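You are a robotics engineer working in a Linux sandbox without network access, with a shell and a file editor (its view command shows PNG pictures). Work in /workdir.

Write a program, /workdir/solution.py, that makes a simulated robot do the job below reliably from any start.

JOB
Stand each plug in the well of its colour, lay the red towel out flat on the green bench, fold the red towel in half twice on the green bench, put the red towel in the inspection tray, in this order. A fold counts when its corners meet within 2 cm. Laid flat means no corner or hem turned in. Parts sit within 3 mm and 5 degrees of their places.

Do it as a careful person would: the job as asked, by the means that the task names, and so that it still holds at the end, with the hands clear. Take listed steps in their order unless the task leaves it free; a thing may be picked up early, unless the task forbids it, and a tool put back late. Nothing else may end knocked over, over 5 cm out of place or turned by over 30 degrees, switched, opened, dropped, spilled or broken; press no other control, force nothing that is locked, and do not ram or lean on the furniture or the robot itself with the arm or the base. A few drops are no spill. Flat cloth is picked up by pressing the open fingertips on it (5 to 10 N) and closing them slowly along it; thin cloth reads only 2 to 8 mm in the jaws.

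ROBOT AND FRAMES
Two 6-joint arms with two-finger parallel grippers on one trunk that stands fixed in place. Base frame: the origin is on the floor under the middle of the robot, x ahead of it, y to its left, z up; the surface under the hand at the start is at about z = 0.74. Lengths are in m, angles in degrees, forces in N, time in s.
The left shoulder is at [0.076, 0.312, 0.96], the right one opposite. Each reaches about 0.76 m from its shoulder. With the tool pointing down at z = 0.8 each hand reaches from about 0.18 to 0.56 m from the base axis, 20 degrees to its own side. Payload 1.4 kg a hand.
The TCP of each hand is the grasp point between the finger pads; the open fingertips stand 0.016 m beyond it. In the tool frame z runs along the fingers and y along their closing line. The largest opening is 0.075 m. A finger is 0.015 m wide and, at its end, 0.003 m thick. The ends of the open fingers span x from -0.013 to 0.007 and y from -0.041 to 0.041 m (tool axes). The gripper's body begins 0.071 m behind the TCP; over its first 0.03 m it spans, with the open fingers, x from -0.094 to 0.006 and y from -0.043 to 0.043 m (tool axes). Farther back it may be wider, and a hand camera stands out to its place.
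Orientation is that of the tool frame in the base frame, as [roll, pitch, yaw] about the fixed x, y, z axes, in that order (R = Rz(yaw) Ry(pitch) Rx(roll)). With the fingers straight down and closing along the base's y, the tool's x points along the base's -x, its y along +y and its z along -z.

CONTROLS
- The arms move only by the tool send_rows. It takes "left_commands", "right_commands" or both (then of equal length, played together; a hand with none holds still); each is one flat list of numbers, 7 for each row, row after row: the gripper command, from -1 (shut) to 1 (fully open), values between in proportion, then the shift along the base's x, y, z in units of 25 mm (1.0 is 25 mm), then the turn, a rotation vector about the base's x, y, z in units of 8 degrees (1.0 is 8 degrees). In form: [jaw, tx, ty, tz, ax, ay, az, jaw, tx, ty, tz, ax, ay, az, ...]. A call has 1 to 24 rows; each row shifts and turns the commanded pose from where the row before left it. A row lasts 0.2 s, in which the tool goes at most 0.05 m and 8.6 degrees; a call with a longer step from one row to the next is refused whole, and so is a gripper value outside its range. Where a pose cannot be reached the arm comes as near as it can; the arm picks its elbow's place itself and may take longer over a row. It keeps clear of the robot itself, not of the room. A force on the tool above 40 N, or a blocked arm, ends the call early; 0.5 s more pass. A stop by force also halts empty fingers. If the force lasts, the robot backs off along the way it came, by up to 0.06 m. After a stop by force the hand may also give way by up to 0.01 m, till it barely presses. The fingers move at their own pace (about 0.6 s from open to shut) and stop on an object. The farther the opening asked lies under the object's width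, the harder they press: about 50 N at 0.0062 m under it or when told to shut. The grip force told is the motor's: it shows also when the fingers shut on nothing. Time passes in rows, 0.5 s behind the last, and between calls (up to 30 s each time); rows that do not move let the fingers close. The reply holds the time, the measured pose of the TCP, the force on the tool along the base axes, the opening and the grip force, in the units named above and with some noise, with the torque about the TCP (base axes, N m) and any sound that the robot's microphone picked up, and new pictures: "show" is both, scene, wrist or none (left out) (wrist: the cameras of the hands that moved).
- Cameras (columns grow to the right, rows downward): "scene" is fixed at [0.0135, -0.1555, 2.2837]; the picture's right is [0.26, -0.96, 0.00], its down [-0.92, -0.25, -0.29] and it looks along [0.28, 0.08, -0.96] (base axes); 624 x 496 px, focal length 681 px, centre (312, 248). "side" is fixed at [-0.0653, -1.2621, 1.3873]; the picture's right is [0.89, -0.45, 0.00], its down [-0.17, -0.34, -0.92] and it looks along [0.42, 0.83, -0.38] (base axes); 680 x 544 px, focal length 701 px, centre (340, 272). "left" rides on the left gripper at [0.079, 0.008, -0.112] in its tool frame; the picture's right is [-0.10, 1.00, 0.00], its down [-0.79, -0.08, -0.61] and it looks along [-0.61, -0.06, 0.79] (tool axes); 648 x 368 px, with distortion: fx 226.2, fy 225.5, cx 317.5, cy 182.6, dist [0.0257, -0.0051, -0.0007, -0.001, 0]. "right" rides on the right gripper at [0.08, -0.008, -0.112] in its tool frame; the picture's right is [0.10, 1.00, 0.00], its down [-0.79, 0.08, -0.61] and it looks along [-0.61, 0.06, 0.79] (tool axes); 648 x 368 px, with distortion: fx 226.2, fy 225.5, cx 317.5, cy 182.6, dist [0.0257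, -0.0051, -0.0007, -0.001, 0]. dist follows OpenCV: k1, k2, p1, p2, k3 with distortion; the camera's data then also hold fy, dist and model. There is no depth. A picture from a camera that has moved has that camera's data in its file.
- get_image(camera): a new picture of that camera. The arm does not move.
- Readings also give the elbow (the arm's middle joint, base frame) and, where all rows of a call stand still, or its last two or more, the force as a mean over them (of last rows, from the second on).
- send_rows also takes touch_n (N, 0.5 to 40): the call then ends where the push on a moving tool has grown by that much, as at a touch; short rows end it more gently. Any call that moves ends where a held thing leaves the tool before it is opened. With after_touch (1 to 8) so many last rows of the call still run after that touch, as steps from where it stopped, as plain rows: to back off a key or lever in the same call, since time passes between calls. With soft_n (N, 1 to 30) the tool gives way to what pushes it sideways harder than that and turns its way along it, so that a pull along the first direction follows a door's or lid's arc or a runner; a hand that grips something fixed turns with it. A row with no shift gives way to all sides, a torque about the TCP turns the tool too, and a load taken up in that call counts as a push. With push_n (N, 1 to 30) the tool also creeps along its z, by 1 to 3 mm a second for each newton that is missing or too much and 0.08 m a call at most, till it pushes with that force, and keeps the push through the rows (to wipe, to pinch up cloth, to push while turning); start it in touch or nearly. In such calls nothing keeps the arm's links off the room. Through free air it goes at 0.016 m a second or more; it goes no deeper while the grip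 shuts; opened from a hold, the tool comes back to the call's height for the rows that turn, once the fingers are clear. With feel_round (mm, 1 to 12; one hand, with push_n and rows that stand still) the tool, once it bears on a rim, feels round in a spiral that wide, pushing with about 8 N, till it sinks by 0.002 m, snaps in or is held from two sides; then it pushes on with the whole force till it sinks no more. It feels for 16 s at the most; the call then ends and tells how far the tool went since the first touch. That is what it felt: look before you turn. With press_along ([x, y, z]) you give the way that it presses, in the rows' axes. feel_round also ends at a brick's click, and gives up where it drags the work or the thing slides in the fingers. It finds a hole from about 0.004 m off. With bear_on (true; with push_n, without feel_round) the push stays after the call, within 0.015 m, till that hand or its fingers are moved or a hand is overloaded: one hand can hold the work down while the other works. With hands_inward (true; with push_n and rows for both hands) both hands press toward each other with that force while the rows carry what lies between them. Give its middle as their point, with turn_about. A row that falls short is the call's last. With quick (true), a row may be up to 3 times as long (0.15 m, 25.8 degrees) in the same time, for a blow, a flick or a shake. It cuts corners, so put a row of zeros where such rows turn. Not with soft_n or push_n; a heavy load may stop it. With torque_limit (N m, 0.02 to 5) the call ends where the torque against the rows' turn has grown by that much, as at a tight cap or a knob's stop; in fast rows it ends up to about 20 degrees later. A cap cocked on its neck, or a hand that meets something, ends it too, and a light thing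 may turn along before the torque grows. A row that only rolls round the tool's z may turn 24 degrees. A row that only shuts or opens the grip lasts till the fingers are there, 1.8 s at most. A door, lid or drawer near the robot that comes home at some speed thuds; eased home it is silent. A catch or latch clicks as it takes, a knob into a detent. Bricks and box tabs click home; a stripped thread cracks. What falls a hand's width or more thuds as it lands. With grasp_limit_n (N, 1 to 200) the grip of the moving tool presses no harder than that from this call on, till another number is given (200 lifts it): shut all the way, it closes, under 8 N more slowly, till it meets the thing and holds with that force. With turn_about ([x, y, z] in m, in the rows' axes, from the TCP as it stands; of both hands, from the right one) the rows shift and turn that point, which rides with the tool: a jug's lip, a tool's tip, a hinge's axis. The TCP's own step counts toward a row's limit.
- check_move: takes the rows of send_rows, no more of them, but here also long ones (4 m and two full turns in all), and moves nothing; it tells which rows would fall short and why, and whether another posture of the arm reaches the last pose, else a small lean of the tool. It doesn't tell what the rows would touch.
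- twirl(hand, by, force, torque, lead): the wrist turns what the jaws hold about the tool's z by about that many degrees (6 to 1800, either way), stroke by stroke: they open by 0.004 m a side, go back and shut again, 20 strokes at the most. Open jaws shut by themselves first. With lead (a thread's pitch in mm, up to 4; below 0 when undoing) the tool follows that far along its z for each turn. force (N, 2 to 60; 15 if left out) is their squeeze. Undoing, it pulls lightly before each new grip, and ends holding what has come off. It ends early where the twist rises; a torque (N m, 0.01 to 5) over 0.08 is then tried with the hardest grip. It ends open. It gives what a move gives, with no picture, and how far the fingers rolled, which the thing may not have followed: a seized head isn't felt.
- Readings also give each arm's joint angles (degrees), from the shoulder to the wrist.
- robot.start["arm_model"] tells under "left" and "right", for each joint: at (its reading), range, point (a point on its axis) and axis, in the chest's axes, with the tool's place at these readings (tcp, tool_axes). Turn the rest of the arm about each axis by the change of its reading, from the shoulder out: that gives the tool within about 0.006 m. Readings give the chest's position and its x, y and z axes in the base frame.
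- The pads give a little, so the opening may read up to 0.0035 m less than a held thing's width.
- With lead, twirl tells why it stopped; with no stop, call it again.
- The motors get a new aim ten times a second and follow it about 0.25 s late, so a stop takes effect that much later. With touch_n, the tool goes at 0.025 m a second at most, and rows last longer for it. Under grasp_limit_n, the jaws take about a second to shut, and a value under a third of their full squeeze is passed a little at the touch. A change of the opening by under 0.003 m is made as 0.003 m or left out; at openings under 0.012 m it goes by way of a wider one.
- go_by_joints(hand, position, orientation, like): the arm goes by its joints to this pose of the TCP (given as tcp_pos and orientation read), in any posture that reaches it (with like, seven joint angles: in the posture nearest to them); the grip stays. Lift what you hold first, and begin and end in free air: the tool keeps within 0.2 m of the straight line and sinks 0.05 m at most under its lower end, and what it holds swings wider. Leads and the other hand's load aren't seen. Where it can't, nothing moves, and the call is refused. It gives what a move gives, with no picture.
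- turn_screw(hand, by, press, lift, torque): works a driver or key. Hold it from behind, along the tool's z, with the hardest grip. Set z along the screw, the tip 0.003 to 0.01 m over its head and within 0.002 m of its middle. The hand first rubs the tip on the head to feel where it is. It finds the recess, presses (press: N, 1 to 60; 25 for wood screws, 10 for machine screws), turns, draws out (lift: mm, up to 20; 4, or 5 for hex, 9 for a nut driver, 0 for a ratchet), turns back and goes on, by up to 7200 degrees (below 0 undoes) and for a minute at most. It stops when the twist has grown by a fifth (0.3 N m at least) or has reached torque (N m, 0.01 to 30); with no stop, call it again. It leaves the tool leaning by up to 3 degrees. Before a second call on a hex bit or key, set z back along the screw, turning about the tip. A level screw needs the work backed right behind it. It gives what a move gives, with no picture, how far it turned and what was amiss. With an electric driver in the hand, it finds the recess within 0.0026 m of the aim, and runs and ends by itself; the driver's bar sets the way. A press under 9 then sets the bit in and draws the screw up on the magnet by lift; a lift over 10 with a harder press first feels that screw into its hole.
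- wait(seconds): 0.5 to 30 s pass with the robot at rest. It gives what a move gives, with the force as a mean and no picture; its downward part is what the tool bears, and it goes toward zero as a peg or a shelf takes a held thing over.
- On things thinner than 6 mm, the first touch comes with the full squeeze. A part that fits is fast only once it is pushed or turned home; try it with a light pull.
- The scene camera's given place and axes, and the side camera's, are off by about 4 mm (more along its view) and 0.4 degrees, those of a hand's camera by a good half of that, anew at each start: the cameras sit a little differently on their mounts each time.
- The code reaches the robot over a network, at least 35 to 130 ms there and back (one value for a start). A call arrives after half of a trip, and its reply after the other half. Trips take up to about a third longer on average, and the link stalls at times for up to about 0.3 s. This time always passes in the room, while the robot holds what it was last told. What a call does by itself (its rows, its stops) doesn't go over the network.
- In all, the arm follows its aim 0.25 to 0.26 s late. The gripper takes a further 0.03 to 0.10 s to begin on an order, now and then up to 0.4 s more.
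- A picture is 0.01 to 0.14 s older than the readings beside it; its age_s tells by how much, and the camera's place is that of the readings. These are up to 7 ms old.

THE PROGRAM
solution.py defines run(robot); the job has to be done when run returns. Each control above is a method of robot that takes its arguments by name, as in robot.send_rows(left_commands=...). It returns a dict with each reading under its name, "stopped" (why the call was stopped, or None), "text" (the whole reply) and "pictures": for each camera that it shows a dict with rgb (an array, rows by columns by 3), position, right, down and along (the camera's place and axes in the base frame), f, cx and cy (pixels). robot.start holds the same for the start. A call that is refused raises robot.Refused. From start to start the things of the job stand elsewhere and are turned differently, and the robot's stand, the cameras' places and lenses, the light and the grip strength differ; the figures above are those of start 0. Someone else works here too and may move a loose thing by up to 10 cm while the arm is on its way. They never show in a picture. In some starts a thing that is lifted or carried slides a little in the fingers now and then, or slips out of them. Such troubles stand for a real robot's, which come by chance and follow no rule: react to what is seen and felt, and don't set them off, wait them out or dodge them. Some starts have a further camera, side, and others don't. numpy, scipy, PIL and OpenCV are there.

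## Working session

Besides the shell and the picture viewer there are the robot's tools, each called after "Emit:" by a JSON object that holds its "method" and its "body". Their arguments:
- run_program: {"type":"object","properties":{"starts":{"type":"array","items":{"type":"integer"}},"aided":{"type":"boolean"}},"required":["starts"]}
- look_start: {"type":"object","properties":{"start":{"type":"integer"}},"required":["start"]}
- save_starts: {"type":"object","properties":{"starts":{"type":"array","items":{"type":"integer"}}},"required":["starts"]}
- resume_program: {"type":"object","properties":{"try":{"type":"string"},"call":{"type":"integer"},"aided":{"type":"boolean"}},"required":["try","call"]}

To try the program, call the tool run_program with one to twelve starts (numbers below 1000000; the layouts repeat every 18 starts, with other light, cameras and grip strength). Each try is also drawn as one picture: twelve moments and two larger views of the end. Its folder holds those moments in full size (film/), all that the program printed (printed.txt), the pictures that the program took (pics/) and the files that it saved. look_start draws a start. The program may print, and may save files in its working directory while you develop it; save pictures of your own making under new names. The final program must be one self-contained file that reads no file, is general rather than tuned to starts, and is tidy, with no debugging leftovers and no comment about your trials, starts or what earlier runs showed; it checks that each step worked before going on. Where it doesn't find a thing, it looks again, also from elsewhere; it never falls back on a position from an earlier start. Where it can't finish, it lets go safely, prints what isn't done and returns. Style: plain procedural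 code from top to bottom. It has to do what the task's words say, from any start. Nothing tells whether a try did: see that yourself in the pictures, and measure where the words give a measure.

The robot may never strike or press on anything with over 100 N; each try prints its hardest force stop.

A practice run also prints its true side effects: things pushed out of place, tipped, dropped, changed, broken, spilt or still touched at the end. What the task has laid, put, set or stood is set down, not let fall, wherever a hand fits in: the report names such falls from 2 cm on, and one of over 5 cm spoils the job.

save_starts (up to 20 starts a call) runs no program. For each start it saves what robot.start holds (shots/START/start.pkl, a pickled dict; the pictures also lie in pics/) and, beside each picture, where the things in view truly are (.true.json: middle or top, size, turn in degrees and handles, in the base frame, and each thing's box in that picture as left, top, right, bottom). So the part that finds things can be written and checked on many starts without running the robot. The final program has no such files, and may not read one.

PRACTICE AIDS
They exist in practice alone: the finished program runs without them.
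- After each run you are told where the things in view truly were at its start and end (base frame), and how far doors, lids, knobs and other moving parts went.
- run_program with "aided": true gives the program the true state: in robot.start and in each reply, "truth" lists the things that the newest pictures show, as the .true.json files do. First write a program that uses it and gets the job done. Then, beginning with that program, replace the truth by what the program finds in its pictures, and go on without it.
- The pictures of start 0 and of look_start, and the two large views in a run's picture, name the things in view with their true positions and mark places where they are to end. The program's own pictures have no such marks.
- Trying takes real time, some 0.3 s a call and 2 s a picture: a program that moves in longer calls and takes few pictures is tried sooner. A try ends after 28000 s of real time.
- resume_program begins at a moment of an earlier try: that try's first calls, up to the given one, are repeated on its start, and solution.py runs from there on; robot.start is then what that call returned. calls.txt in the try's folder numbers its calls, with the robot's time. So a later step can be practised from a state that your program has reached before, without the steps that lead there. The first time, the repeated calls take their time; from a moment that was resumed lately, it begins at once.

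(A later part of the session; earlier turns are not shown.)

```bash
cd /workdir && cat src/74_spread.py src/72_outline.py
```

```text
# ---------------------------------------------------------------- spreading the towel

def between_arms(job):
    return (arm_base(job, "left") + arm_base(job, "right")) / 2


def lay_lane(job, span):
    """The far and the near end of the free way along which a towel of this width is laid out."""
    y = np.clip(between_arms(job)[1], job.rack[1] + TRAY_HALF + 0.055 + span / 2, BENCH_HALF[1] - 0.04 - span / 2)
    xs = np.arange(-BENCH_HALF[0] + 0.035, 0.08, 0.005)
    lines = np.stack(np.meshgrid(xs, y + np.linspace(-0.5, 0.5, 5) * span, 0.07, indexing="ij"), -1).reshape(len(xs), -1, 3)
    gaps = fixed_distance(job, lines).min(1)
    return np.array([xs[gaps > 0.03][-1], y, 0.0]), np.array([xs[gaps > 0.048][0], y, 0.0])


def lay_stops(job, span, margin):
    """The way of the middle between two hands that hang the towel up and lay it out toward the robot, up to a margin
    from the lane's end. Held by a hem it is as deep as it is wide; held across, the wider it is the less deep."""
    depth = min(TOWEL_SIDE - 0.008, 0.12 / span)
    far, near = lay_lane(job, span)
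    near[0] += margin
    far[0] = min(far[0], near[0] + max(depth + 0.06, 0.32))
    down = max(near[0] + 0.03, far[0] - 0.06 - 1.2 * depth)
    return np.array([[x, near[1], z] for x, z in ((far[0], depth + 0.04), (far[0], depth + 0.008), (far[0] - 0.05, depth - 0.022),
                                                 (down, 0.045), (near[0], 0.022), (near[0], 0.006))])


def hang_keys(job, plan):
    """Keys that lift the towel from two holds and bring it to the start of its way, stretched all along."""
    left, right = (hold.point for hold in plan.holds)
    span, line = length((left - right)[:2]), heading(left - right)
    turn, start, end = wrapped(np.pi / 2 - line), (left + right) / 2, lay_stops(job, span, plan.margin)[0]
    keys = {}
    for hold, side in zip(plan.holds, (0.5, -0.5)):
        keys[hold.hand] = [(at_height(hold.point, 0.04), hold.axes)]
        for share in np.linspace(0, 1, 2 + int(abs(turn) / 0.25)):
            middle = at_height(start + share * (end - start), np.interp(share, [0, 0.5], [0.12, end[2]]))
            keys[hold.hand].append(upright(job, hold.hand, middle + side * span * direction(line + share * turn),
                                           plan.yaws[hold.hand] - (1 - share) * turn))
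    return keys


def lay_keys(job, plan, span):
    return {hand: [upright(job, hand, middle + side * span * EY, plan.yaws[hand]) for middle in lay_stops(job, span, plan.margin)[1:]]
            for hand, side in zip(HANDS, (0.5, -0.5))}


def draw_taut(job):
    """Move the hands apart until the cloth between them pulls. Returns the span at which it is just straight."""
    for step in range(24):
        line, span = unit(tip(job, "left") - tip(job, "right")), length(tip(job, "left") - tip(job, "right"))
        pulls = [-side * np.array(job.reply[hand + "_force"]) @ job.frame @ line for hand, side in zip(HANDS, (1, -1))]
        if step and min(pulls) > 4:
            note("  taut", step, span, np.array(pulls))  #DEV
            return span - 0.004
        if span > 0.53 or not send(job, {hand: [[-1, *job.frame @ line * side * 0.1, 0, 0, 0]] * 2 + [[-1, 0, 0, 0, 0, 0, 0]] * 2
                                         for hand, side in zip(HANDS, (1, -1))}):
            break
    raise Trouble("the towel does not pull between the hands")


def lay_out(job, plan):
    """Lift the towel by the two holds of a plan and lay it out. The hands keep hold."""
    lead(job, hang_keys(job, plan), speed=0.12, rest=1)
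    keys = lay_keys(job, plan, draw_taut(job))
    side_shot(job); towel_truth(job, "hanging")  #DEV
    lead(job, keys, speed=0.10, rest=1)
    side_shot(job); towel_truth(job, "laid"); note("  tips", tip(job, "left"), tip(job, "right"))  #DEV


def plan_lay(job, choices, inside=None):
    """The best pair of holds (from a list of left and right ones) to lay the towel out by, and the yaws that they
    then take; or None. The corners of a hem are turned to face the side on which a point inside the towel lies.
    Held otherwise, the towel may fall toward the robot, so it is kept away from the edge of the bench."""
    plans, middle = [], lay_lane(job, 0.3)[1] + 0.15 * EX
    for holds in choices:
        line, span = heading(holds[0].point - holds[1].point), length(holds[0].point - holds[1].point)
        turn, yaws, cost = wrapped(np.pi / 2 - line), {}, 0.0
        for hold, side in zip(holds, (0.5, -0.5)):
            yaws[hold.hand] = hold.yaw + turn
            if inside is not None:
                across = line + np.pi / 2 * np.sign(wrapped(heading(inside - hold.point) - line))
                yaws[hold.hand] += 0.8 * wrapped(across - hold.closing)
            possible = tool_yaw(upright(job, hold.hand, middle + side * span * EY, yaws[hold.hand])[1])
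            cost += hold.cost + 4 * abs(wrapped(possible - yaws[hold.hand]))
        plans.append(Record(cost=cost + turn ** 2, holds=holds, yaws=yaws, span=span, margin=0.085 * (inside is None)))
    for plan in sorted(plans, key=lambda plan: plan.cost)[:12]:
        starts = {hold.hand: (ground_place(hold.point, hold.axes), hold.axes) for hold in plan.holds}
        hang, lay = hang_keys(job, plan), lay_keys(job, plan, plan.span)
        if tip_paths(job, {hand: hang[hand] + lay[hand] for hand in HANDS}, starts):
            return plan
    return None


def plan_hem(job, towel, hem):
    around = surroundings(job)
    return plan_lay(job, [holds for ends in (hem.ends, hem.ends[::-1]) for holds in itertools.product(
        *(corner_holds(job, around, hand, end)[:4] for hand, end in zip(HANDS, ends)))], towel.middle)


def take_and_lay(job, plan):
    if all(take_corner(job, hold) for hold in plan.holds):
        lay_out(job, plan)


def plan_beside(job, kept, corner, inside=None):
    """Plan to lay the towel out by a hold that one hand keeps and by a corner for the other hand."""
    axes = pose(job, kept.hand)[1]
    now = Record(hand=kept.hand, point=tip(job, kept.hand), axes=axes, yaw=tool_yaw(axes), cost=0.0,
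                 closing=kept.closing + tool_yaw(axes) - kept.yaw)
    holds = corner_holds(job, surroundings(job), other_hand(kept.hand), corner)[:6]
    return plan_lay(job, [(now, hold) if kept.hand == "left" else (hold, now) for hold in holds], inside)


def drag_keys(job, hand, hanging):
    """Keys to hang the towel up from one hand and draw it out along the bench toward that hand's side."""
    start, way = (job.rack[1] + 0.21, 1) if hand == "left" else (min(arm_base(job, "left")[1], 0.38), -1)
    travel = min(hanging, start - job.rack[1] - 0.15) if hand == "right" else hanging
    stops = ((0.0, hanging + 0.05), (0.0, hanging), (travel - 0.07, hanging - travel + 0.08), (travel + 0.02, hanging - travel + 0.05))
    return [upright(job, hand, np.array([-0.16, start + way * gone, height])) for gone, height in stops]


def plan_drag(job, towel):
    """The best hold to hang the towel up from one hand, or None."""
    around, holds = surroundings(job), []
    for hand in HANDS:
        keys = drag_keys(job, hand, LONGEST_HANG)
        if all(eased(job, hand, *key) for key in keys):
            effort = 5 * length(keys[0][0] - arm_base(job, hand)) + 20 * keys[-1][0][2]
            holds += [Record(**{**vars(hold), "cost": hold.cost + 1.5 * corner.angle + effort})
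                      for corner in outline_corners(towel) for hold in corner_holds(job, around, hand, corner)[:1]]
    return min(holds, key=lambda hold: hold.cost, default=None)


def drag_out(job, hold):
    """Draw the towel out from one hand: its trailing end is then a corner. Returns a plan to take that too, or None."""
    hanging, plan = LONGEST_HANG, None
    for _ in range(2):
        keys, here = drag_keys(job, hold.hand, hanging), tip(job, hold.hand)
        lead(job, {hold.hand: [(here + 0.10 * EZ, pose(job, hold.hand)[1]), upright(job, hold.hand, at_height(here, hanging - 0.05)), keys[0]]}, rest=4)
        lead(job, {hold.hand: keys[1:]}, speed=0.12, rest=1)
        towel = towel_in(scene_view(job))
        towel_truth(job, "dragged")  #DEV
        if towel is None:
            return None
        end = outermost(towel, unit(at_height(keys[0][0] - keys[-1][0], 0.0)))
        plan, hanging = plan_beside(job, hold, end), length(end.tip - tip(job, hold.hand))
        note("  end", end.tip, hanging, plan and plan.cost)  #DEV
        if hanging > LONGEST_HANG - 0.05 or (plan and plan.cost < 6):
            break
    return plan


def lay_by_ends(job, towel):
    """From any hold, find two corners next to each other and lay the towel out by them. The end that trails from
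    one hand is a corner; what trails from that one and the first hold is a corner next to it."""
    hold = plan_drag(job, towel)
    if hold is None:
        raise Trouble("no edge of the towel can be reached")
    first, second = HANDS.index(hold.hand), HANDS.index(other_hand(hold.hand))
    park(job, HANDS[second], away=True)
    plan = take_corner(job, hold) and drag_out(job, hold)
    if not (plan and take_corner(job, plan.holds[second])):
        return
    lay_out(job, plan)
    let_go(job, [hold.hand])
    park(job, hold.hand, lay_lane(job, 0.4)[1] + np.array([[x, y, 0] for x in (0.18, 0.28, 0.38) for y in (-0.12, 0, 0.12)]))
    towel = towel_in(scene_view(job))
    plan = towel and plan_beside(job, plan.holds[second], outermost(towel, EX), towel.middle)
    if plan and take_corner(job, plan.holds[first], top_first=True):
        lay_out(job, plan)


def move_towel_aside(job):
    """Lift the towel off whatever it may hide, and set it down elsewhere."""
    towel = towel_in(look_at_bench(job))
    hold = towel and plan_drag(job, towel)
    if not hold:
        return
    spots = [np.array([x, y, 0.0]) for x in (-0.22, -0.08) for y in np.arange(-0.02, 0.37, 0.04)]
    ways = [[upright(job, hold.hand, at_height(spot, height)) for height in (LONGEST_HANG, 0.25, 0.05)]
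            for spot in sorted(spots, key=lambda spot: -min(length(spot - towel.middle), 0.3))]
    keys = next((way for way in ways if all(eased(job, hold.hand, *key) for key in way)), None)
    park(job, other_hand(hold.hand), away=True)
    try:
        if keys and take_corner(job, hold):
            lead(job, {hold.hand: [(at_height(hold.point, 0.12), hold.axes),
                                   upright(job, hold.hand, at_height(towel.middle, LONGEST_HANG))] + keys}, speed=0.12)
    except Slipped:
        pass
    let_go(job)


# ---------------------------------------------------------------- the towel's outline

def towel_in(view, z=0.004):
    """What a view shows of the towel: the places that it covers, its outline (anticlockwise), middle and area; or None."""
    red = (top_view(view, view.red, z) > 0.5) & (top_view(view, view.hidden, z) < 0.5)
    parts = blobs(grown(shrunk(grown(red, 1), 2), 1))
    if not parts or parts[0].sum() * CELL ** 2 < 0.002:
        return None
    covered = ndimage.binary_fill_holes(parts[0])
    points = at_height(map_place(np.argwhere(covered)), 0.0)
    border = cv2.findContours(covered.astype(np.uint8), cv2.RETR_EXTERNAL, cv2.CHAIN_APPROX_NONE)[0][0][:, 0, ::-1]
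    return Record(covered=covered, points=points, outline=at_height(map_place(border), 0.0),
                  middle=points.mean(0), area=len(points) * CELL ** 2)


def corner_near(towel, end):
    """A tip of the outline, the way inward from it, and the angle that the towel fills round it."""
    near = towel.points[length(towel.points - end) < 0.045]
    return Record(tip=end, inward=unit(near.mean(0) - end), angle=2 * len(near) * CELL ** 2 / 0.045 ** 2)


def outermost(towel, outward):
    out = towel.outline @ outward
    end = towel.outline[np.argmax(out)]
    return corner_near(towel, towel.outline[(out > out.max() - 0.002) & (length(towel.outline - end) < 0.01)].mean(0))


def corner_shift(view, corner):
    """How far from its known place a close view shows a corner; None if it doesn't show it."""
    steps = np.arange(-0.05, 0.05, 0.001)
    points = corner.tip + at_height(np.stack(np.meshgrid(steps, steps), -1), 0.003)
    pixels = project(view, points)
    red = shrunk((sample(view.red, pixels) > 0.35) & (sample(view.hidden, pixels) < 0.5) & in_picture(view, pixels), 1)
    offsets = at_height(points[red] - corner.tip, 0.0)
    if len(offsets) < 100:
        return None
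    out = -offsets @ corner.inward - 0.25 * np.abs(offsets @ np.cross(EZ, corner.inward))
    moved = offsets[out > out.max() - 0.002].mean(0)
    return moved - 0.001 * corner.inward if length(moved) < 0.04 else None


def outline_corners(towel):
    """The tips of the outline, anticlockwise."""
    corners = []
    for corner in sorted((outermost(towel, direction(angle)) for angle in np.radians(np.arange(0, 360, 15))), key=lambda corner: corner.angle):
        if all(length(corner.tip - other.tip) > 0.035 for other in corners):
            corners.append(corner)
    return sorted(corners, key=lambda corner: heading(corner.tip - towel.middle))


def hems(towel):
    """Pairs of tips that may be the two ends of one side of the towel, with the towel on the left of the way from
    the first to the second; the likeliest first. The far one is best: it trailed when the towel was laid out."""
    found = []
    for first, second in itertools.permutations(outline_corners(towel), 2):
        span, along = length(second.tip - first.tip), unit(second.tip - first.tip)
        beyond = np.max((towel.outline - first.tip) @ np.cross(along, EZ))
        chord = np.linspace(first.tip, second.tip, 12)
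        wavy = length(chord[:, None] - towel.outline).min(1).max()
        if 0.24 < span < 0.38 and beyond < 0.035 and wavy < 0.045:
            blunt = sum((max(np.degrees(corner.angle) - 105, 0) / 15) ** 2 + (max(75 - np.degrees(corner.angle), 0) / 30) ** 2
                        for corner in (first, second))
            short = (max(TOWEL_SIDE - 0.015 - span, 0) / 0.03) ** 2
            found.append(Record(cost=blunt + short + (max(beyond, wavy) / 0.025) ** 2 + 1.5 * (1 - along[1]), ends=(first, second)))
    return sorted(found, key=lambda hem: hem.cost)


def four_corners(towel):
    """The corners (anticlockwise) of a towel that lies about as a rectangle. Beside its tip, each has the place where
    the lines of its two sides meet."""
    middle, short, long, yaw = bounding_rectangle(towel.outline)
    offsets, lines = towel.outline - at_height(middle, 0.0), []
    for side in range(4):
        out, along = direction(yaw + side * np.pi / 2), direction(yaw + (side + 1) * np.pi / 2)
        near = (np.abs(offsets @ along) < 0.38 * (long, short)[side % 2]) & (offsets @ out > 0)
        slope, reach = np.polyfit(offsets[near] @ along, offsets[near] @ out + CELL / 2, 1) if near.sum() > 4 else (0.0, 0.0)
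        lines.append(np.r_[(out - slope * along)[:2], reach])
    corners = []
    for side in range(4):
        pair, outward = np.array([lines[side - 1], lines[side]]), direction(yaw + (side - 0.5) * np.pi / 2)
        meeting = at_height(middle + np.linalg.lstsq(pair[:, :2], pair[:, 2], rcond=None)[0], 0.0)
        end = outermost(towel, outward).tip
        corners.append(Record(tip=end, inward=-outward, meeting=meeting, missing=(meeting - end) @ outward))
    return corners


def corner_pairs(towel):
    """Each two corners, with the share that their distance is short of the flat towel's; the shortest first."""
    corners = four_corners(towel)
    pairs = [Record(corners=(corners[a], corners[b]),
                    short=1 - length(corners[a].meeting - corners[b].meeting) / TOWEL_SIDE / np.sqrt(1 + (b - a == 2)))
             for a, b in itertools.combinations(range(4), 2)]
    return sorted(pairs, key=lambda pair: -pair.short)


def sides_of(towel):
    """The near, right, far and left side of a towel that lies about as a rectangle: the middle, the way inward and the length."""
    corners = four_corners(towel)
    sides = [Record(tip=(a.meeting + b.meeting) / 2, inward=unit(np.cross(EZ, b.meeting - a.meeting)), span=length(b.meeting - a.meeting))
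             for a, b in zip(corners, corners[1:] + corners[:1])]
    near = int(np.argmax([side.inward[0] for side in sides]))
    return sides[near:] + sides[:near]


def fills_rectangle(towel):
    _, short, long, _ = bounding_rectangle(towel.outline)
    return towel.area > 0.82 * short * long


def is_flat(towel, allowance=1.0):
    """Whether the outline is the whole square: no corner is missing, and no ridge draws two corners together."""
    note("FLAT", round(towel.area / TOWEL_SIDE ** 2, 3), fills_rectangle(towel) and (np.array([c.missing for c in four_corners(towel)]) * 1000, np.array([p.short for p in corner_pairs(towel)]) * 100))  #DEV
    return (fills_rectangle(towel) and towel.area > 0.955 * TOWEL_SIDE ** 2 and corner_pairs(towel)[0].short < SPAN_SHORT * allowance
            and max(corner.missing for corner in four_corners(towel)) < CORNER_MISSING * allowance)


def has_shape(towel, folds):
    """Whether the outline is that of the towel laid flat and folded in half so many times."""
    if not fills_rectangle(towel):
        return False
    spans = np.sort([side.span for side in sides_of(towel)])
    missing = max(corner.missing for corner in four_corners(towel))
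    note("SHAPE", folds, round(towel.area / TOWEL_SIDE ** 2, 3), spans * 1000, missing * 1000)  #DEV
    over = spans - TOWEL_SIDE * np.where(np.arange(4) < 2 * folds, 0.5, 1.0)
    return (over.min() > -0.015 and over.max() < 0.012 + 0.004 * folds and missing < 0.0125 + 0.004 * folds
            and towel.area > (0.955 - 0.04 * folds) * TOWEL_SIDE ** 2 / 2 ** folds)


def shows_towel(view, towel):
    """Whether a hand's view shows the towel where it was."""
    near = length(map_points()[..., :2] - view.tool[0][:2]) < 0.16
    seen = near & (top_view(view, 1 - view.hidden, 0.006) > 0.99)
    wrong = seen & ((top_view(view, view.red, 0.010) > 0.3) & ~grown(towel.covered, 8)
                    | (top_view(view, view.bench) > 0.5) & shrunk(towel.covered, 6))
    note("  wrong", round(wrong.sum() * CELL ** 2 * 1e4, 1))  #DEV
    return wrong.sum() * CELL ** 2 < 0.0015


def find_towel(job):
    """The towel as the scene camera shows it, or else as a hand's camera does."""
    towel = towel_in(look_at_bench(job))
    towel_truth(job, "look"); side_shot(job)  #DEV
    for x, y in itertools.product((-0.25, 0.0), (0.0, 0.3, -0.3)):
        point = None if towel else next(viewpoints(job, np.array([x, y, 0.0])), None)
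        if point:
            travel(job, point.hand, point.place, point.axes, rest=1)
            towel = towel_in(scene_view(job)) or towel_in(hand_view(job, point.hand))
    if towel is None:
        raise Trouble("the towel was not found")
    return towel
```

```bash
cd /workdir && cat src/70_cloth_moves.py src/00_head.py
```

```text
# ---------------------------------------------------------------- handling cloth

def wrapped(angle):
    return (angle + np.pi) % (2 * np.pi) - np.pi


def tip(job, hand):
    place, axes = pose(job, hand)
    return place + TIP * axes[:, 2]


def tool_yaw(axes):
    return heading(axes[:, 1]) - np.pi / 2


def ground_place(point, axes):
    """Where the TCP is when the lowest part of the fingertips is at this point."""
    return point - axes @ [np.interp(axes[2, 0], [-0.15, 0.15], [0.006, -0.010]), 0, TIP]


def elbow_is_bent(q, axes):
    """A straight arm reads forces badly; the less the hand leans, the more easily it can bend the elbow by leaning."""
    return np.degrees(q[2]) > np.interp(-axes[2, 2], [0.3, 0.75, 1.0], [34, 48, 58])


def pinch_holds(job, around, hand, spots, leans=(0, 12, 24, 36, 46, 54, -15, -30)):
    """Ways for a hand to pinch cloth, the best first. Each spot gives a point, the heading that the jaws close along,
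    their opening and a cost."""
    holds = []
    on_bench = [spot for spot in spots
                if np.all((np.abs(spot.point) + np.abs(direction(spot.closing)) * spot.opening / 2)[:2] < BENCH_HALF - 0.004)]
    for spot, side in itertools.product(on_bench, (-90, 90)):
        yaw, ways = spot.closing + np.radians(side), []
        for lean in leans:
            axes = tool_axes(yaw, np.radians(lean))
            place = ground_place(spot.point + 0.003 * EZ, axes)
            cost = pose_cost(job, around, hand, place, axes) + (lean / 18) ** 2 + spot.cost
            cost += 5 * (not elbow_is_bent(motor_joints(job, hand, place + 0.03 * EZ, axes), axes))
            ways.append(Record(**{**vars(spot), "cost": cost}, hand=hand, yaw=yaw, axes=axes))
        holds.append(min(ways, key=lambda way: way.cost))
    return sorted((hold for hold in holds if hold.cost < np.inf), key=lambda hold: hold.cost)


def corner_holds(job, around, hand, corner):
    """Ways to pinch the very tip of a corner: one finger pins it, the other sweeps it up from the bench."""
    spots = []
    for turn in np.radians([0, -22, 22, -45, 45]):
        closing = direction(heading(corner.inward) + turn)
        spots.append(Record(point=corner.tip + 0.023 * corner.inward + (0.007 * abs(turn) - 0.015) * closing,
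                            closing=heading(closing), opening=0.030, cost=(turn / 0.6) ** 2, corner=corner))
    return pinch_holds(job, around, hand, spots)


def dipped(axes, inward, dip):
    """These axes, tipped so that the outer finger is the lower one; or the inner finger, if the dip is negative."""
    return rotation(np.cross(inward, EZ) * dip) @ axes


def press(job, poses, push):
    """Bring the fingertips of one hand or of both from close above to these poses, and press them down."""
    above = {hand: [(place + 0.02 * EZ, axes)] for hand, (place, axes) in poses.items()}
    move(job, above, speed=0.08, rest=1)
    for hand in poses:
        settle(job, hand, *above[hand][0])
        if length(pose(job, hand)[0] - above[hand][0][0]) > 0.025:
            raise Trouble("the %s hand cannot get to the towel" % hand)
    move(job, {hand: [(place + 0.001 * EZ, axes)] for hand, (place, axes) in poses.items()}, speed=0.04, touch_n=TOUCH)
    send(job, {hand: [[jaw(job, hand), 0, 0, 0, 0, 0, 0]] * 4 for hand in poses}, push_n=push, press_along=[0, 0, -1])


def rub(job, creeps, opening, squeeze=FULL_SQUEEZE, push=FIRM_PUSH):
    """Close or open the jaws slowly while the fingertips press on the cloth; each hand creeps with them by so much
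    for each unit that they close."""
    for hand in creeps:
        job.arms[hand].opening, job.arms[hand].least_width = opening, -1.0
    for _ in range(4):
        now = max(job.reply[hand + "_grip_width"] for hand in creeps)
        widths = np.r_[np.arange(now, max(opening, 0.0125), 0.012 if opening > now else -0.006), [opening] * (1 if opening > now else 3)]
        rows = {hand: [[2 * width / FULL_OPEN - 1, *job.frame @ creep * -opened / 0.025, 0, 0, 0]
                       for width, opened in zip(widths[1:], np.diff(widths))] for hand, creep in creeps.items()}
        if send(job, rows, push_n=push, press_along=[0, 0, -1], grasp_limit_n=squeeze) or now < 0.0125:
            break
    [state(job, hand, "pinched", tip(job, hand)) for hand in creeps]  #DEV


def rise(job, hands, by):
    move(job, {hand: [(pose(job, hand)[0] + by * EZ, pose(job, hand)[1])] for hand in hands}, speed=0.05, rest=1)


def pinch(job, hand, place, axes, creep):
    """Pinch up some cloth firmly. True if the hand has some."""
    press(job, {hand: (place, axes)}, FIRM_PUSH)
    rub(job, {hand: creep}, 0.0)
    rise(job, [hand], 0.015)
    job.arms[hand].least_width = CLOTH_LEAST / 2 if job.reply[hand + "_grip_width"] > CLOTH_LEAST else -1.0
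    return is_holding(job, hand)


def take_corner(job, hold, top_first=False):
    """Look at the place of a hold from close by, as it may have moved, and pinch it; after a miss, a little farther in.
    With both fingers on the cloth, they take only the top one of two corners."""
    hand, corner, offset, closing = hold.hand, Record(**vars(hold.corner)), hold.point - hold.corner.tip, direction(hold.closing)
    tries = [(0.019, 0.030, 0.0)] * top_first + [(farther, 0.030 + farther / 2, 0.04) for farther in (0.0, 0.003, 0.008, 0.015)]
    for attempt, (farther, opening, dip) in enumerate(tries):
        axes = dipped(hold.axes, closing, dip)
        place = ground_place(corner.tip + offset + farther * corner.inward, axes)
        job.arms[hand].opening = opening
        travel(job, hand, place + 0.07 * EZ, axes, height=0.06 if attempt else 0.10, rest=1)
        view = hand_view(job, hand)
        moved = corner_shift(view, corner)
        note("corner moved", moved)  #DEV
        if moved is None:
            return False
        corner.tip = corner.tip + moved
        if pinch(job, hand, place + moved - at_height(drift(job, hand, view), 0.0), axes, 0.6 * closing):
            hold.point = corner.tip + offset + farther * corner.inward
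            return True
    return False


def body_height(job, hand, q):
    """How far the arm and the hand, but for its fingers, stay above the bench."""
    middles, radii = arm_balls(job, hand, q, 0.01)
    return (middles[:, 2] - radii)[10:].min()


def eased(job, hand, point, axes):
    """The pose with the fingertips at this point, leant from these axes no more than the arm's reach asks; or None."""
    across = np.cross(direction(heading(point - arm_base(job, hand))), EZ)
    leans = [across * lean for lean in range(-72, 125, 4)] + [job.frame[1] * lean for lean in range(4, 45, 4)]
    for lean in sorted(leans, key=length):
        leant = rotation(np.radians(lean)) @ axes
        q = motor_joints(job, hand, point - TIP * leant[:, 2], leant)
        if slack(q) > 4 and elbow_is_bent(q, leant) and room(job, hand, q, 0.01) > 0.008 and body_height(job, hand, q) > 0.012:
            return point - TIP * leant[:, 2], leant
    return None


def upright(job, hand, point, yaw=None):
    """A key for tip_paths: the fingers point down at this point, and are turned as near to a yaw as the wrist allows."""
    out = heading(point - arm_base(job, hand))
    return np.asarray(point, float), tool_axes(out if yaw is None else out + np.clip(wrapped(yaw - out), -1.9, 1.9))


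def arms_meet(job, joints):
    """Whether two arms with shut jaws come too close while they go in step through these joint angles."""
    return len(joints) == 2 and any(arm_gap(*(arm_balls(job, hand, q, 0.01) for hand, q in zip(joints, qs))) < 0.003
                                    for qs in zip(*joints.values()))


def tip_paths(job, keys, starts=None):
    """Poses that lead the fingertips of hands in step and in straight lines through keys (a point and the wanted axes);
    None if that cannot be done."""
    stops = {}
    for hand in keys:
        poses = [starts[hand] if starts else pose(job, hand)] + [eased(job, hand, *key) for key in keys[hand]]
        if any(stop is None for stop in poses):
            return None
        stops[hand] = np.array([np.r_[place + TIP * axes[:, 2], motor_joints(job, hand, place, axes)] for place, axes in poses])
    if arms_meet(job, {hand: rows[1:, 3:] for hand, rows in stops.items()}):
        return None
    spans = np.max([np.maximum(length(steps[:, :3]) / 0.029, np.abs(steps[:, 3:]).max(1) / 0.13)
                    for steps in (np.diff(rows, axis=0) for rows in stops.values())], 0)
    paths = {hand: [eased(job, hand, row[:3], true_pose(job, hand, row[3:])[1])
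                    for a, b, span in zip(rows, rows[1:], spans) for row in np.linspace(a, b, 2 + int(span))[1:]]
             for hand, rows in stops.items()}
    if any(step is None for path in paths.values() for step in path):
        return None
    return None if arms_meet(job, {hand: [motor_joints(job, hand, *step) for step in paths[hand]] for hand in paths}) else paths


def pursue(job, paths, **options):
    """Lead hands along paths. Cloth that settles in the jaws stops the call as if it were lost; go on from there."""
    for _ in range(5):
        if move(job, paths, **options) or "left the tool" not in job.reply["stopped"]:
            return
        done = np.argmin(np.sum([[length(place - pose(job, hand)[0]) for place, _ in paths[hand]] for hand in paths], 0))
        paths = {hand: path[done:] for hand, path in paths.items()}


def lead(job, keys, **options):
    paths = tip_paths(job, keys)
    if paths is None:
        raise Trouble("the towel cannot be led that way")
    pursue(job, paths, **options)


def set_down(job):
    """Let go of the towel well inside the bench, where it cannot slide off the edge."""
    tips = {hand: tip(job, hand) for hand in HANDS if is_holding(job, hand)}
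    inward = max([-0.15 - point[0] for point in tips.values()] + [0.0])
    paths = inward and tip_paths(job, {hand: [(at_height(point + inward * EX, max(point[2], 0.08)), pose(job, hand)[1])]
                                       for hand, point in tips.items()})
    try:
        if paths:
            pursue(job, paths, speed=0.10)
        let_go(job)
    except Slipped:
        set_down(job)


def let_go(job, hands=HANDS):
    """Lower what the hands hold to the bench, open the jaws gently and rise clear of the cloth."""
    for hand in hands:
        if is_holding(job, hand) and tip(job, hand)[2] > 0.06:
            go_vertically(job, hand, 0.05)
    shut = [hand for hand in hands if job.reply[hand + "_grip_width"] < 0.015]
    if shut:
        set_jaws(job, shut, 0.03, rows=3)
    for hand in hands:
        if tip(job, hand)[2] < 0.09:
            go_vertically(job, hand, 0.10)


def go_vertically(job, hand, height):
    place, axes = pose(job, hand)
    goal = at_height(tip(job, hand), height)
    move(job, tip_paths(job, {hand: [(goal, axes)]}) or {hand: [(goal - TIP * axes[:, 2], axes)]}, speed=0.08)
"""Stand six plugs in their wells, then flatten a towel, fold it twice and lay it in the tray.

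All places are kept in the bench frame: origin in the middle of the bench top, x away from
the robot, y to its left, z up. Lengths are in m.
"""
import itertools
from types import SimpleNamespace as Record

import cv2
import numpy as np
from scipy import ndimage
from scipy.optimize import least_squares

EX, EY, EZ = np.eye(3)
HANDS = ("left", "right")

# The things of the job.
BENCH_Z = 0.74
BENCH_HALF = np.array([0.3497, 0.4593])
BENCH_BEVEL = 0.0012
RACK_TOP = 0.024
RACK_HALF = np.array([0.0385, 0.1203])
WELLS_MIDDLE = np.array([0.0078, 0.0019, 0.0])
WELL_PITCH = 0.040
WELL_FLOOR = 0.008
TRAY_FLOOR = 0.004
TRAY_AHEAD = 0.161
TRAY_HALF = 0.119
COLOURS = ("white", "yellow", "orange", "green", "blue", "black")
FOOT_RADIUS = {colour: 0.009 + 0.0015 * i for i, colour in enumerate(COLOURS)}
FOOT_TOP = 0.020
PLUG_TOP = 0.056
PLUG_ROW = ([-0.012, -0.112, 0.0], [0.012, 0.112, WELL_FLOOR + PLUG_TOP])
HANDLE_RADIUS = 0.0072
LYING_HEIGHT = 0.0095
LYING_TILT = dict(zip(COLOURS, np.radians([93, 96, 97, 100, 100, 94])))
TOWEL_SIDE = 0.352

# The robot.
ARM_BASE = {"left": np.array([0.06, 0.3, 0.96]), "right": np.array([0.06, -0.3, 0.96])}
SHOULDER_OUT, UPPER_ARM, FOREARM, WRIST = 0.02, 0.264, 0.2523, 0.074
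FOREARM_BEND = np.radians(13.76)
TCP_FROM_WRIST = np.array([0.044, 0.0, 0.1665])
JOINT_RANGE = np.radians([[-148, 148], [-88, 118], [22, 175], [-88, 88], [-88, 88], [-118, 118]])
SLAB = ([-0.10, -0.43, 0.797], [0.16, 0.43, 0.86])
POST = ([-0.14, -0.05, 0.0], [-0.02, 0.05, 2.0])
FULL_OPEN = 0.075
TIP = 0.016

# Handling the plugs.
GRIP_HEIGHT = 0.045
PLUG_OPENING = 0.030
CARRY_RISE = 0.09
RELAY_COST = 3.0
HOLDS = list(itertools.product(HANDS, (0, 12, 24, 36, 46, 54, 60, -15, -30, -42, -48)))
TOUCH = 12.0

# Handling the towel.
CLOTH_LEAST = 0.0007
LONGEST_HANG = 0.47
LIGHT_PUSH, FIRM_PUSH = 4.0, 8.0
FULL_SQUEEZE = 200
SLIDE_OPENING = 0.070
CORNER_MISSING = 0.011
SPAN_SHORT = 0.022

# The map of the bench: x down the rows, y along the columns.
CELL = 0.002
MAP_HALF = BENCH_HALF + 0.10


class Trouble(Exception):
    """A step of the job could not be done."""


class Slipped(Exception):
    """A hand has lost what it held."""
```

```bash
cd /workdir && cat src/40_motion.py; cat dev/bb.sh dev/batch_tail.py dev/variants.py dev/go.sh dev/q.sh dev/t25_body.py dev/t47.py
```

```text
# ---------------------------------------------------------------- moving

def finger_corners(opening, side):
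    """Corners of a hull round one finger, in the tool frame."""
    levels = ((TIP, -0.010, 0.003), (-0.064, -0.094, 0.027))
    return np.array([[x, side * (opening / 2 + y), z] for z, back, thick in levels
                     for x in (back, 0.006) for y in (0.0, thick)])


def arm_balls(job, hand, q, opening=FULL_OPEN):
    """Middles and radii of balls that cover the hand and the arm, in the bench frame."""
    place, axes, (shoulder, elbow, wrist, cuff) = chain(hand, q)
    half = opening / 2
    tool = np.array([[-0.002, side * (half + 0.002), 0.008, 0.009] for side in (-1, 1)]
                    + [[-0.018, side * (half + 0.006), -0.022, 0.022] for side in (-1, 1)]
                    + [[x, side * (half + 0.010), -0.056, 0.020] for side in (-1, 1) for x in (-0.008, -0.044, -0.078)]
                    + [[-0.044, 0, -0.085, 0.056], [-0.044, 0, -0.140, 0.036], [0.030, 0, -0.125, 0.020],
                       [0.085, 0, -0.117, 0.028]])
    motor = cuff + 0.055 * unit(np.cross(cuff - wrist, np.cross(EZ, direction(q[0]))))
    links = [motor, cuff, (cuff + wrist) / 2, *np.linspace(wrist, elbow, 6), *np.linspace(elbow, shoulder, 5)[1:]]
    middles = np.vstack([place + tool[:, :3] @ axes.T, links])
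    return (middles - job.origin) @ job.frame, np.r_[tool[:, 3], 0.04, 0.045, 0.06, [0.045] * 5, 0.06, [0.045] * 4]


def arm_mask(job, view, hand):
    """The pixels of a view that an arm may cover."""
    mask = np.zeros(view.light.shape, np.uint8)
    for middle, radius in zip(*arm_balls(job, hand, read_joints(job, hand), job.reply[hand + "_grip_width"])):
        depth = (middle - view.place) @ view.axes[:, 2]
        if depth > 0.4 * length(middle - view.place):
            size = view.focal[0] * (1.15 * radius + 0.015) * length(middle - view.place) / depth ** 2
            cv2.circle(mask, tuple(np.round(project(view, middle)).astype(int).tolist()), int(size), 1, -1)
    return mask > 0


def stand_mask(job, view):
    """The pixels of a view that the slab under the arms covers."""
    return shape_mask(view, (np.array(list(itertools.product(*np.transpose(SLAB)))) - job.origin) @ job.frame)


def box_distance(points, low, high):
    return length(np.maximum(np.maximum(low - points, points - high), 0))


def leaflet_distance(job, points):
    if job.leaflet is None:
        return np.ones(np.shape(points)[:-1])
    local = (points - job.leaflet.foot) @ job.leaflet.axes
    return box_distance(local, [0, -job.leaflet.half, -0.2], [0.3, job.leaflet.half, 0.315])


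def fixed_distance(job, points):
    """Distance of points from the robot's own stand, from the leaflet and from the row of plugs once it is complete."""
    in_base = points @ job.frame.T + job.origin
    distances = [box_distance(in_base, *SLAB), box_distance(in_base, *POST), leaflet_distance(job, points)]
    if len(job.seated) == len(COLOURS):
        distances.append(box_distance((points - in_rack(job.rack, WELLS_MIDDLE)) @ rotation(EZ * job.rack[2]), *PLUG_ROW))
    return np.min(distances, 0)


def arm_gap(balls, others):
    return (length(balls[0][:, None] - others[0]) - balls[1][:, None] - others[1]).min()


def room(job, hand, q, opening=FULL_OPEN, other=None):
    """Least gap between this arm and the stand, the leaflet and the other arm."""
    middles, radii = arm_balls(job, hand, q, opening)
    gap = (fixed_distance(job, middles) - radii)[:-2].min()
    return gap if other is None else min(gap, arm_gap((middles, radii), other))


def other_hand(hand):
    return HANDS[1 - HANDS.index(hand)]


def is_holding(job, hand):
    return job.arms[hand].least_width > 0


def other_balls(job, hand):
    return arm_balls(job, other_hand(hand), read_joints(job, other_hand(hand)))


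def send(job, rows, **options):
    """Play rows (by hand) in calls of 24 at most, until one is stopped."""
    count = len(next(iter(rows.values())))
    show = options.pop("show", None)
    for first in range(0, count, 24):
        commands = {hand + "_commands": np.ravel(steps[first:first + 24]).tolist() for hand, steps in rows.items()}
        last = {"show": show} if show and first + 24 >= count else {}
        job.reply = job.robot.send_rows(**commands, **options, **last)
        for hand in HANDS:
            if job.reply[hand + "_grip_width"] < job.arms[hand].least_width:
                job.arms[hand].least_width = -1.0
                raise Slipped("it slipped out of the %s hand" % hand)
        if job.reply["stopped"]:
            return False
    return True


def jaw(job, hand):
    return float(np.clip(2 * job.arms[hand].opening / FULL_OPEN - 1, -1, 1))


def follow(job, paths, speed=0.15, rest=0, **options):
    """Lead hands through poses of the motors (base frame) in straight lines, in step with each other."""
    rows = {hand: [] for hand in paths}
    here = {hand: read_pose(job.reply, hand) for hand in paths}
    for goals in zip(*paths.values()):
        goals = dict(zip(paths, goals))
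        steps = {hand: np.r_[(goals[hand][0] - here[hand][0]) / 0.025,
                             np.degrees(rotation_vector(goals[hand][1] @ here[hand][1].T)) / 8] for hand in paths}
        count = max(1, *(int(np.ceil(max(length(step[:3]) / (8 * speed), length(step[3:]) / min(1.0, 8 * speed))))
                         for step in steps.values()))
        for hand in paths:
            rows[hand] += [[jaw(job, hand), *steps[hand] / count]] * count
        here = goals
    for hand in paths:
        rows[hand] += [[jaw(job, hand), 0, 0, 0, 0, 0, 0]] * rest
    return send(job, rows, **options)


def move(job, paths, **options):
    """Lead hands through true poses (bench frame) in straight lines."""
    return follow(job, {hand: [chain(hand, motor_joints(job, hand, np.asarray(place, float), axes))[:2]
                               for place, axes in path] for hand, path in paths.items()}, **options)


def shift(job, hand, by, **options):
    place, axes = read_pose(job.reply, hand)
    return follow(job, {hand: [(place + job.frame @ by, axes)]}, **options)


def set_jaws(job, hands, opening, rows=1, **options):
    """Open or shut the jaws of one hand or of several, over so many rows."""
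    steps = {}
    for hand in [hands] if isinstance(hands, str) else hands:
        before = 2 * job.reply[hand + "_grip_width"] / FULL_OPEN - 1
        job.arms[hand].opening, job.arms[hand].least_width = opening, -1.0
        steps[hand] = [[value, 0, 0, 0, 0, 0, 0] for value in np.linspace(min(before, 1), jaw(job, hand), rows + 1)[1:]]
    return send(job, steps, **options)


def joint_path(job, hand, goal, height):
    """Joint angles from here to the goal with the fingertips at least so high, clear of everything; or None."""
    here, other = read_joints(job, hand), other_balls(job, hand)
    opening = job.reply[hand + "_grip_width"]

    def raised(q, by):
        place, axes, _ = chain(hand, q)
        return joints_for(hand, place + by * EZ, axes)

    def tip_height(q):
        return chain(hand, q)[0][2] - TIP - job.origin[2]

    wanted = min(0.015, room(job, hand, here, opening, other) - 0.003, room(job, hand, goal, opening, other) - 0.003)
    lowest = min(height, tip_height(here), tip_height(goal)) - 0.01
    folded = lambda q: np.r_[q[0], FOLDED[1:5], q[5]]
    for stops in ([], [raised((here + goal) / 2, 0.05)], [raised(here, 0.06), raised(goal, 0.06)],
                  [raised(here, 0.14), raised(goal, 0.14)], [folded((here + goal) / 2)], [folded(here), folded(goal)]):
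        stops = [here, *stops, goal]
        path = []
        for a, b in zip(stops, stops[1:]):
            turn = np.degrees(max(np.abs(b - a).max(), length(rotation_vector(chain(hand, b)[1] @ chain(hand, a)[1].T))))
            path += list(np.linspace(a, b, 2 + int(max(turn / 7.5, length(chain(hand, b)[0] - chain(hand, a)[0]) / 0.036)))[1:])
        if all(slack(q) > min(0, slack(here)) and tip_height(q) > lowest and room(job, hand, q, opening, other) > wanted
               for q in path):
            return path
    return None


def swing(job, hand, goal, height=0.10, beside=False, **options):
    """Go through free air to these joint angles. The other arm makes way, unless this one is to work beside it."""
    path = joint_path(job, hand, goal, height)
    tight = path is None or min(arm_gap(arm_balls(job, hand, q), other_balls(job, hand)) for q in path) < 0.05
    if tight and not beside and not is_holding(job, other_hand(hand)):
        park(job, other_hand(hand), away=True)
        path = joint_path(job, hand, goal, height)
    if path is None:
        raise Trouble("the %s arm has no clear way" % hand)
    return follow(job, {hand: [chain(hand, q)[:2] for q in path]}, **{"speed": 0.22, **options})


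def travel(job, hand, place, axes, height=0.10, beside=False, **options):
    """Go to a pose by way of free air: up, across and down."""
    here, held = pose(job, hand)
    if here[2] - TIP < height - 0.01:
        move(job, {hand: [(at_height(here, height + TIP), held)]})
    if place[2] - TIP >= height - 0.01:
        return swing(job, hand, motor_joints(job, hand, place, axes), height, beside, **options)
    swing(job, hand, motor_joints(job, hand, at_height(place, height + TIP), axes), height, beside)
    return move(job, {hand: [(place, axes)]}, **options)


FOLDED = np.radians([0, -28, 118, 82, 0, 0])


def covered_share(job, hand, q, points):
    """The share of these points that the arm would hide from the scene camera."""
    middles, radii = arm_balls(job, hand, q)
    sights = unit(points - job.scene.place)
    off = length(np.cross(sights[:, None], middles - job.scene.place))
    return np.mean(np.any(off < 1.15 * radii + 0.02, 1))


def park(job, hand, keep_in_view=None, away=False):
    """Fold the arm out of the way of the other one, or out of the scene camera's sight of some points."""
    here = read_joints(job, hand)
    if keep_in_view is not None and covered_share(job, hand, here, keep_in_view) == 0:
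        return
    outward = 1 if hand == "left" else -1
    choices = [np.r_[np.radians(turn) * outward, FOLDED[1:]] for turn in ([75] if away else range(-60, 136, 15))]
    cost = lambda q: abs(q[0] - here[0]) + (0 if away else 300 * covered_share(job, hand, q, keep_in_view))
    place, axes = pose(job, hand)
    if place[2] < 0.10:
        move(job, {hand: [(at_height(place, 0.11), axes)]})
    for q in sorted(choices, key=cost):
        if np.abs(q - here).max() < 0.05:
            return
        path = joint_path(job, hand, q, 0.10)
        if path is not None:
            follow(job, {hand: [chain(hand, step)[:2] for step in path]}, speed=0.22)
            return
#!/bin/bash
cd /workdir; cat src/*.py dev/devtools.py dev/batch_tail.py dev/variants.py > solution.py; python3 -m py_compile solution.py && wc -l solution.py; python3 -m pyflakes solution.py 2>&1 | head
def toss_plugs(job):
    """dev only: throw the plugs that stand in the towel's way off the bench, by the truth"""
    look_at_bench(job)
    for colour in COLOURS:
        t = true_plug(job, colour)
        if t and t[1] < 15: job.plugs[colour] = Record(foot=at_height(t[0], float(tray_height(job, t[0]))), up=EZ)
    for colour in list(job.plugs):
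        plug = job.plugs[colour]
        takes = ways_to_hold(job, surroundings(job, colour), colour, plug.foot, plug.up, HOLDS, range(0, 360, 30))
        job.plugs.pop(colour)
        if not takes or (plug.foot[1] < -0.2 and tray_height(job, plug.foot) == 0): continue
        hold = min(takes.values(), key=lambda h: h.cost); hand = hold.hand
        place = grip_place(colour, plug.foot, EZ, hold.axes); job.arms[hand].opening = 0.04
        try:
            travel(job, hand, place + 0.08 * EZ, hold.axes)
            move(job, {hand: [(place, hold.axes)]}, rest=1); set_jaws(job, hand, 0.0)
            park(job, hand, away=True); set_jaws(job, hand, 0.04)
        except Trouble as e: note('toss', e)
    job.seated = set(COLOURS)
    job.plugs = {c: Record(foot=well_place(job.rack, c) + WELL_FLOOR * EZ, up=EZ) for c in COLOURS}
_run = run
def run(robot):
    global seat_plugs, unseen_plugs
    n = start_number()
    variants(n)
    if DEV.toss: seat_plugs, unseen_plugs = toss_plugs, lambda job: []
    note('VARIANT', vars(RIDGE))
    try: _run(robot)
    except SystemError as e: print(e)
    except Exception:
        import traceback; traceback.print_exc(); note('CRASH', traceback.format_exc()[-600:])
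def variants(n):
    DEV.cap, DEV.toss = 440, True
    k = [72,73,74,75,77,78,79,81,85,86,88,89].index(n)
    vars(RIDGE).update([dict(inset=0.028, lift=0.05, pull=0.008), dict(inset=0.026, lift=0.07, pull=0.015), dict(upright=200, inset=0.020, lift=0.06, pull=0.012)][k % 3], stroke=0.055)
#!/bin/bash
# go.sh body.py RUN STATE [CALL] [args]: build an experiment that resumes from that state
cd /workdir; body=$1; run=$2; st=$3; call=$4; shift 4
[ "$call" == "-" ] && call=$(python3 -c "
import re;print([l.split('call')[1].split()[0] for l in open('runs/$run/notes.txt') if 'CHECKPOINT $st ' in l][-1])")
echo "$run $st $@" >> dev/resume.txt; echo $((call+1)) > dev/call${run##*start}.txt
cat dev/towel_exp.py dev/$body > dev/exp_now.py; dev/build.sh exp_now.py; echo resume $run call $call
#!/bin/bash
# q.sh arg1 arg2 ... : extra args for the next runs, one each
cd /workdir; printf '%s\n' "$@" > dev/queue.txt; r=$(ls runs | tail -1 | cut -c1-3); echo $((10#$r+1)) > dev/queue_first.txt
def run(robot):
    job,args=resume(robot)
    DEV.skip=['fold_once','turn_half']
    for a in args:
        if "=" in a: exec(a,globals())
    note('Z',vars(RIDGE))
    note('RESULT',fold_and_put_away(job))
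import sys; sys.path.insert(0,'/workdir/dev')
from lib import *
import time
def load(run,state):
    d,calls=pickle.load(open('/workdir/runs/%s/state_%s.pkl'%(run,state),'rb'))
    job=Record(**d); vs=[(f,pickle.load(open(f,'rb'))['calls']) for f in sorted(glob.glob('/workdir/runs/%s/v/*_scene.pkl'%run))]
    f=min(vs,key=lambda v:abs(v[1]-calls))[0]; return job,towel_in(load_view(f))
if __name__=='__main__':
  for run,st in (('064_start27','s407'),('064_start35','s362'),('064_start32','s328'),('064_start24',None)):
    if not st: continue
    job,towel=load(run,st); t=time.time(); p=plan_overhang(job,towel); print(run,p and p.cost,time.time()-t, has_shape(towel,0))
    for x in (-0.19,-0.1):
        pts={h:np.array([x,towel_home(job)[1]+s*0.116,0]) for h,s in zip(HANDS,(1,-1))}
        p=plan_slide(job,pts,(pts['left']+pts['right'])/2,[(towel_home(job)+0.131*EX,0.0)]); print('  pull',p and p.cost)
  job,towel=load('058_start5','f4')
  for v in ({},dict(opening=0.054, inset=0.016, along=True, short=0.018, high=0.09)):
    vars(PLEATS[2]).update(v); p=plan_tray(job,towel); print(p and (p.cost,[(h.point,np.degrees(h.yaw),np.degrees(np.arccos(-h.axes[2,2]))) for h in p.holds]))
```

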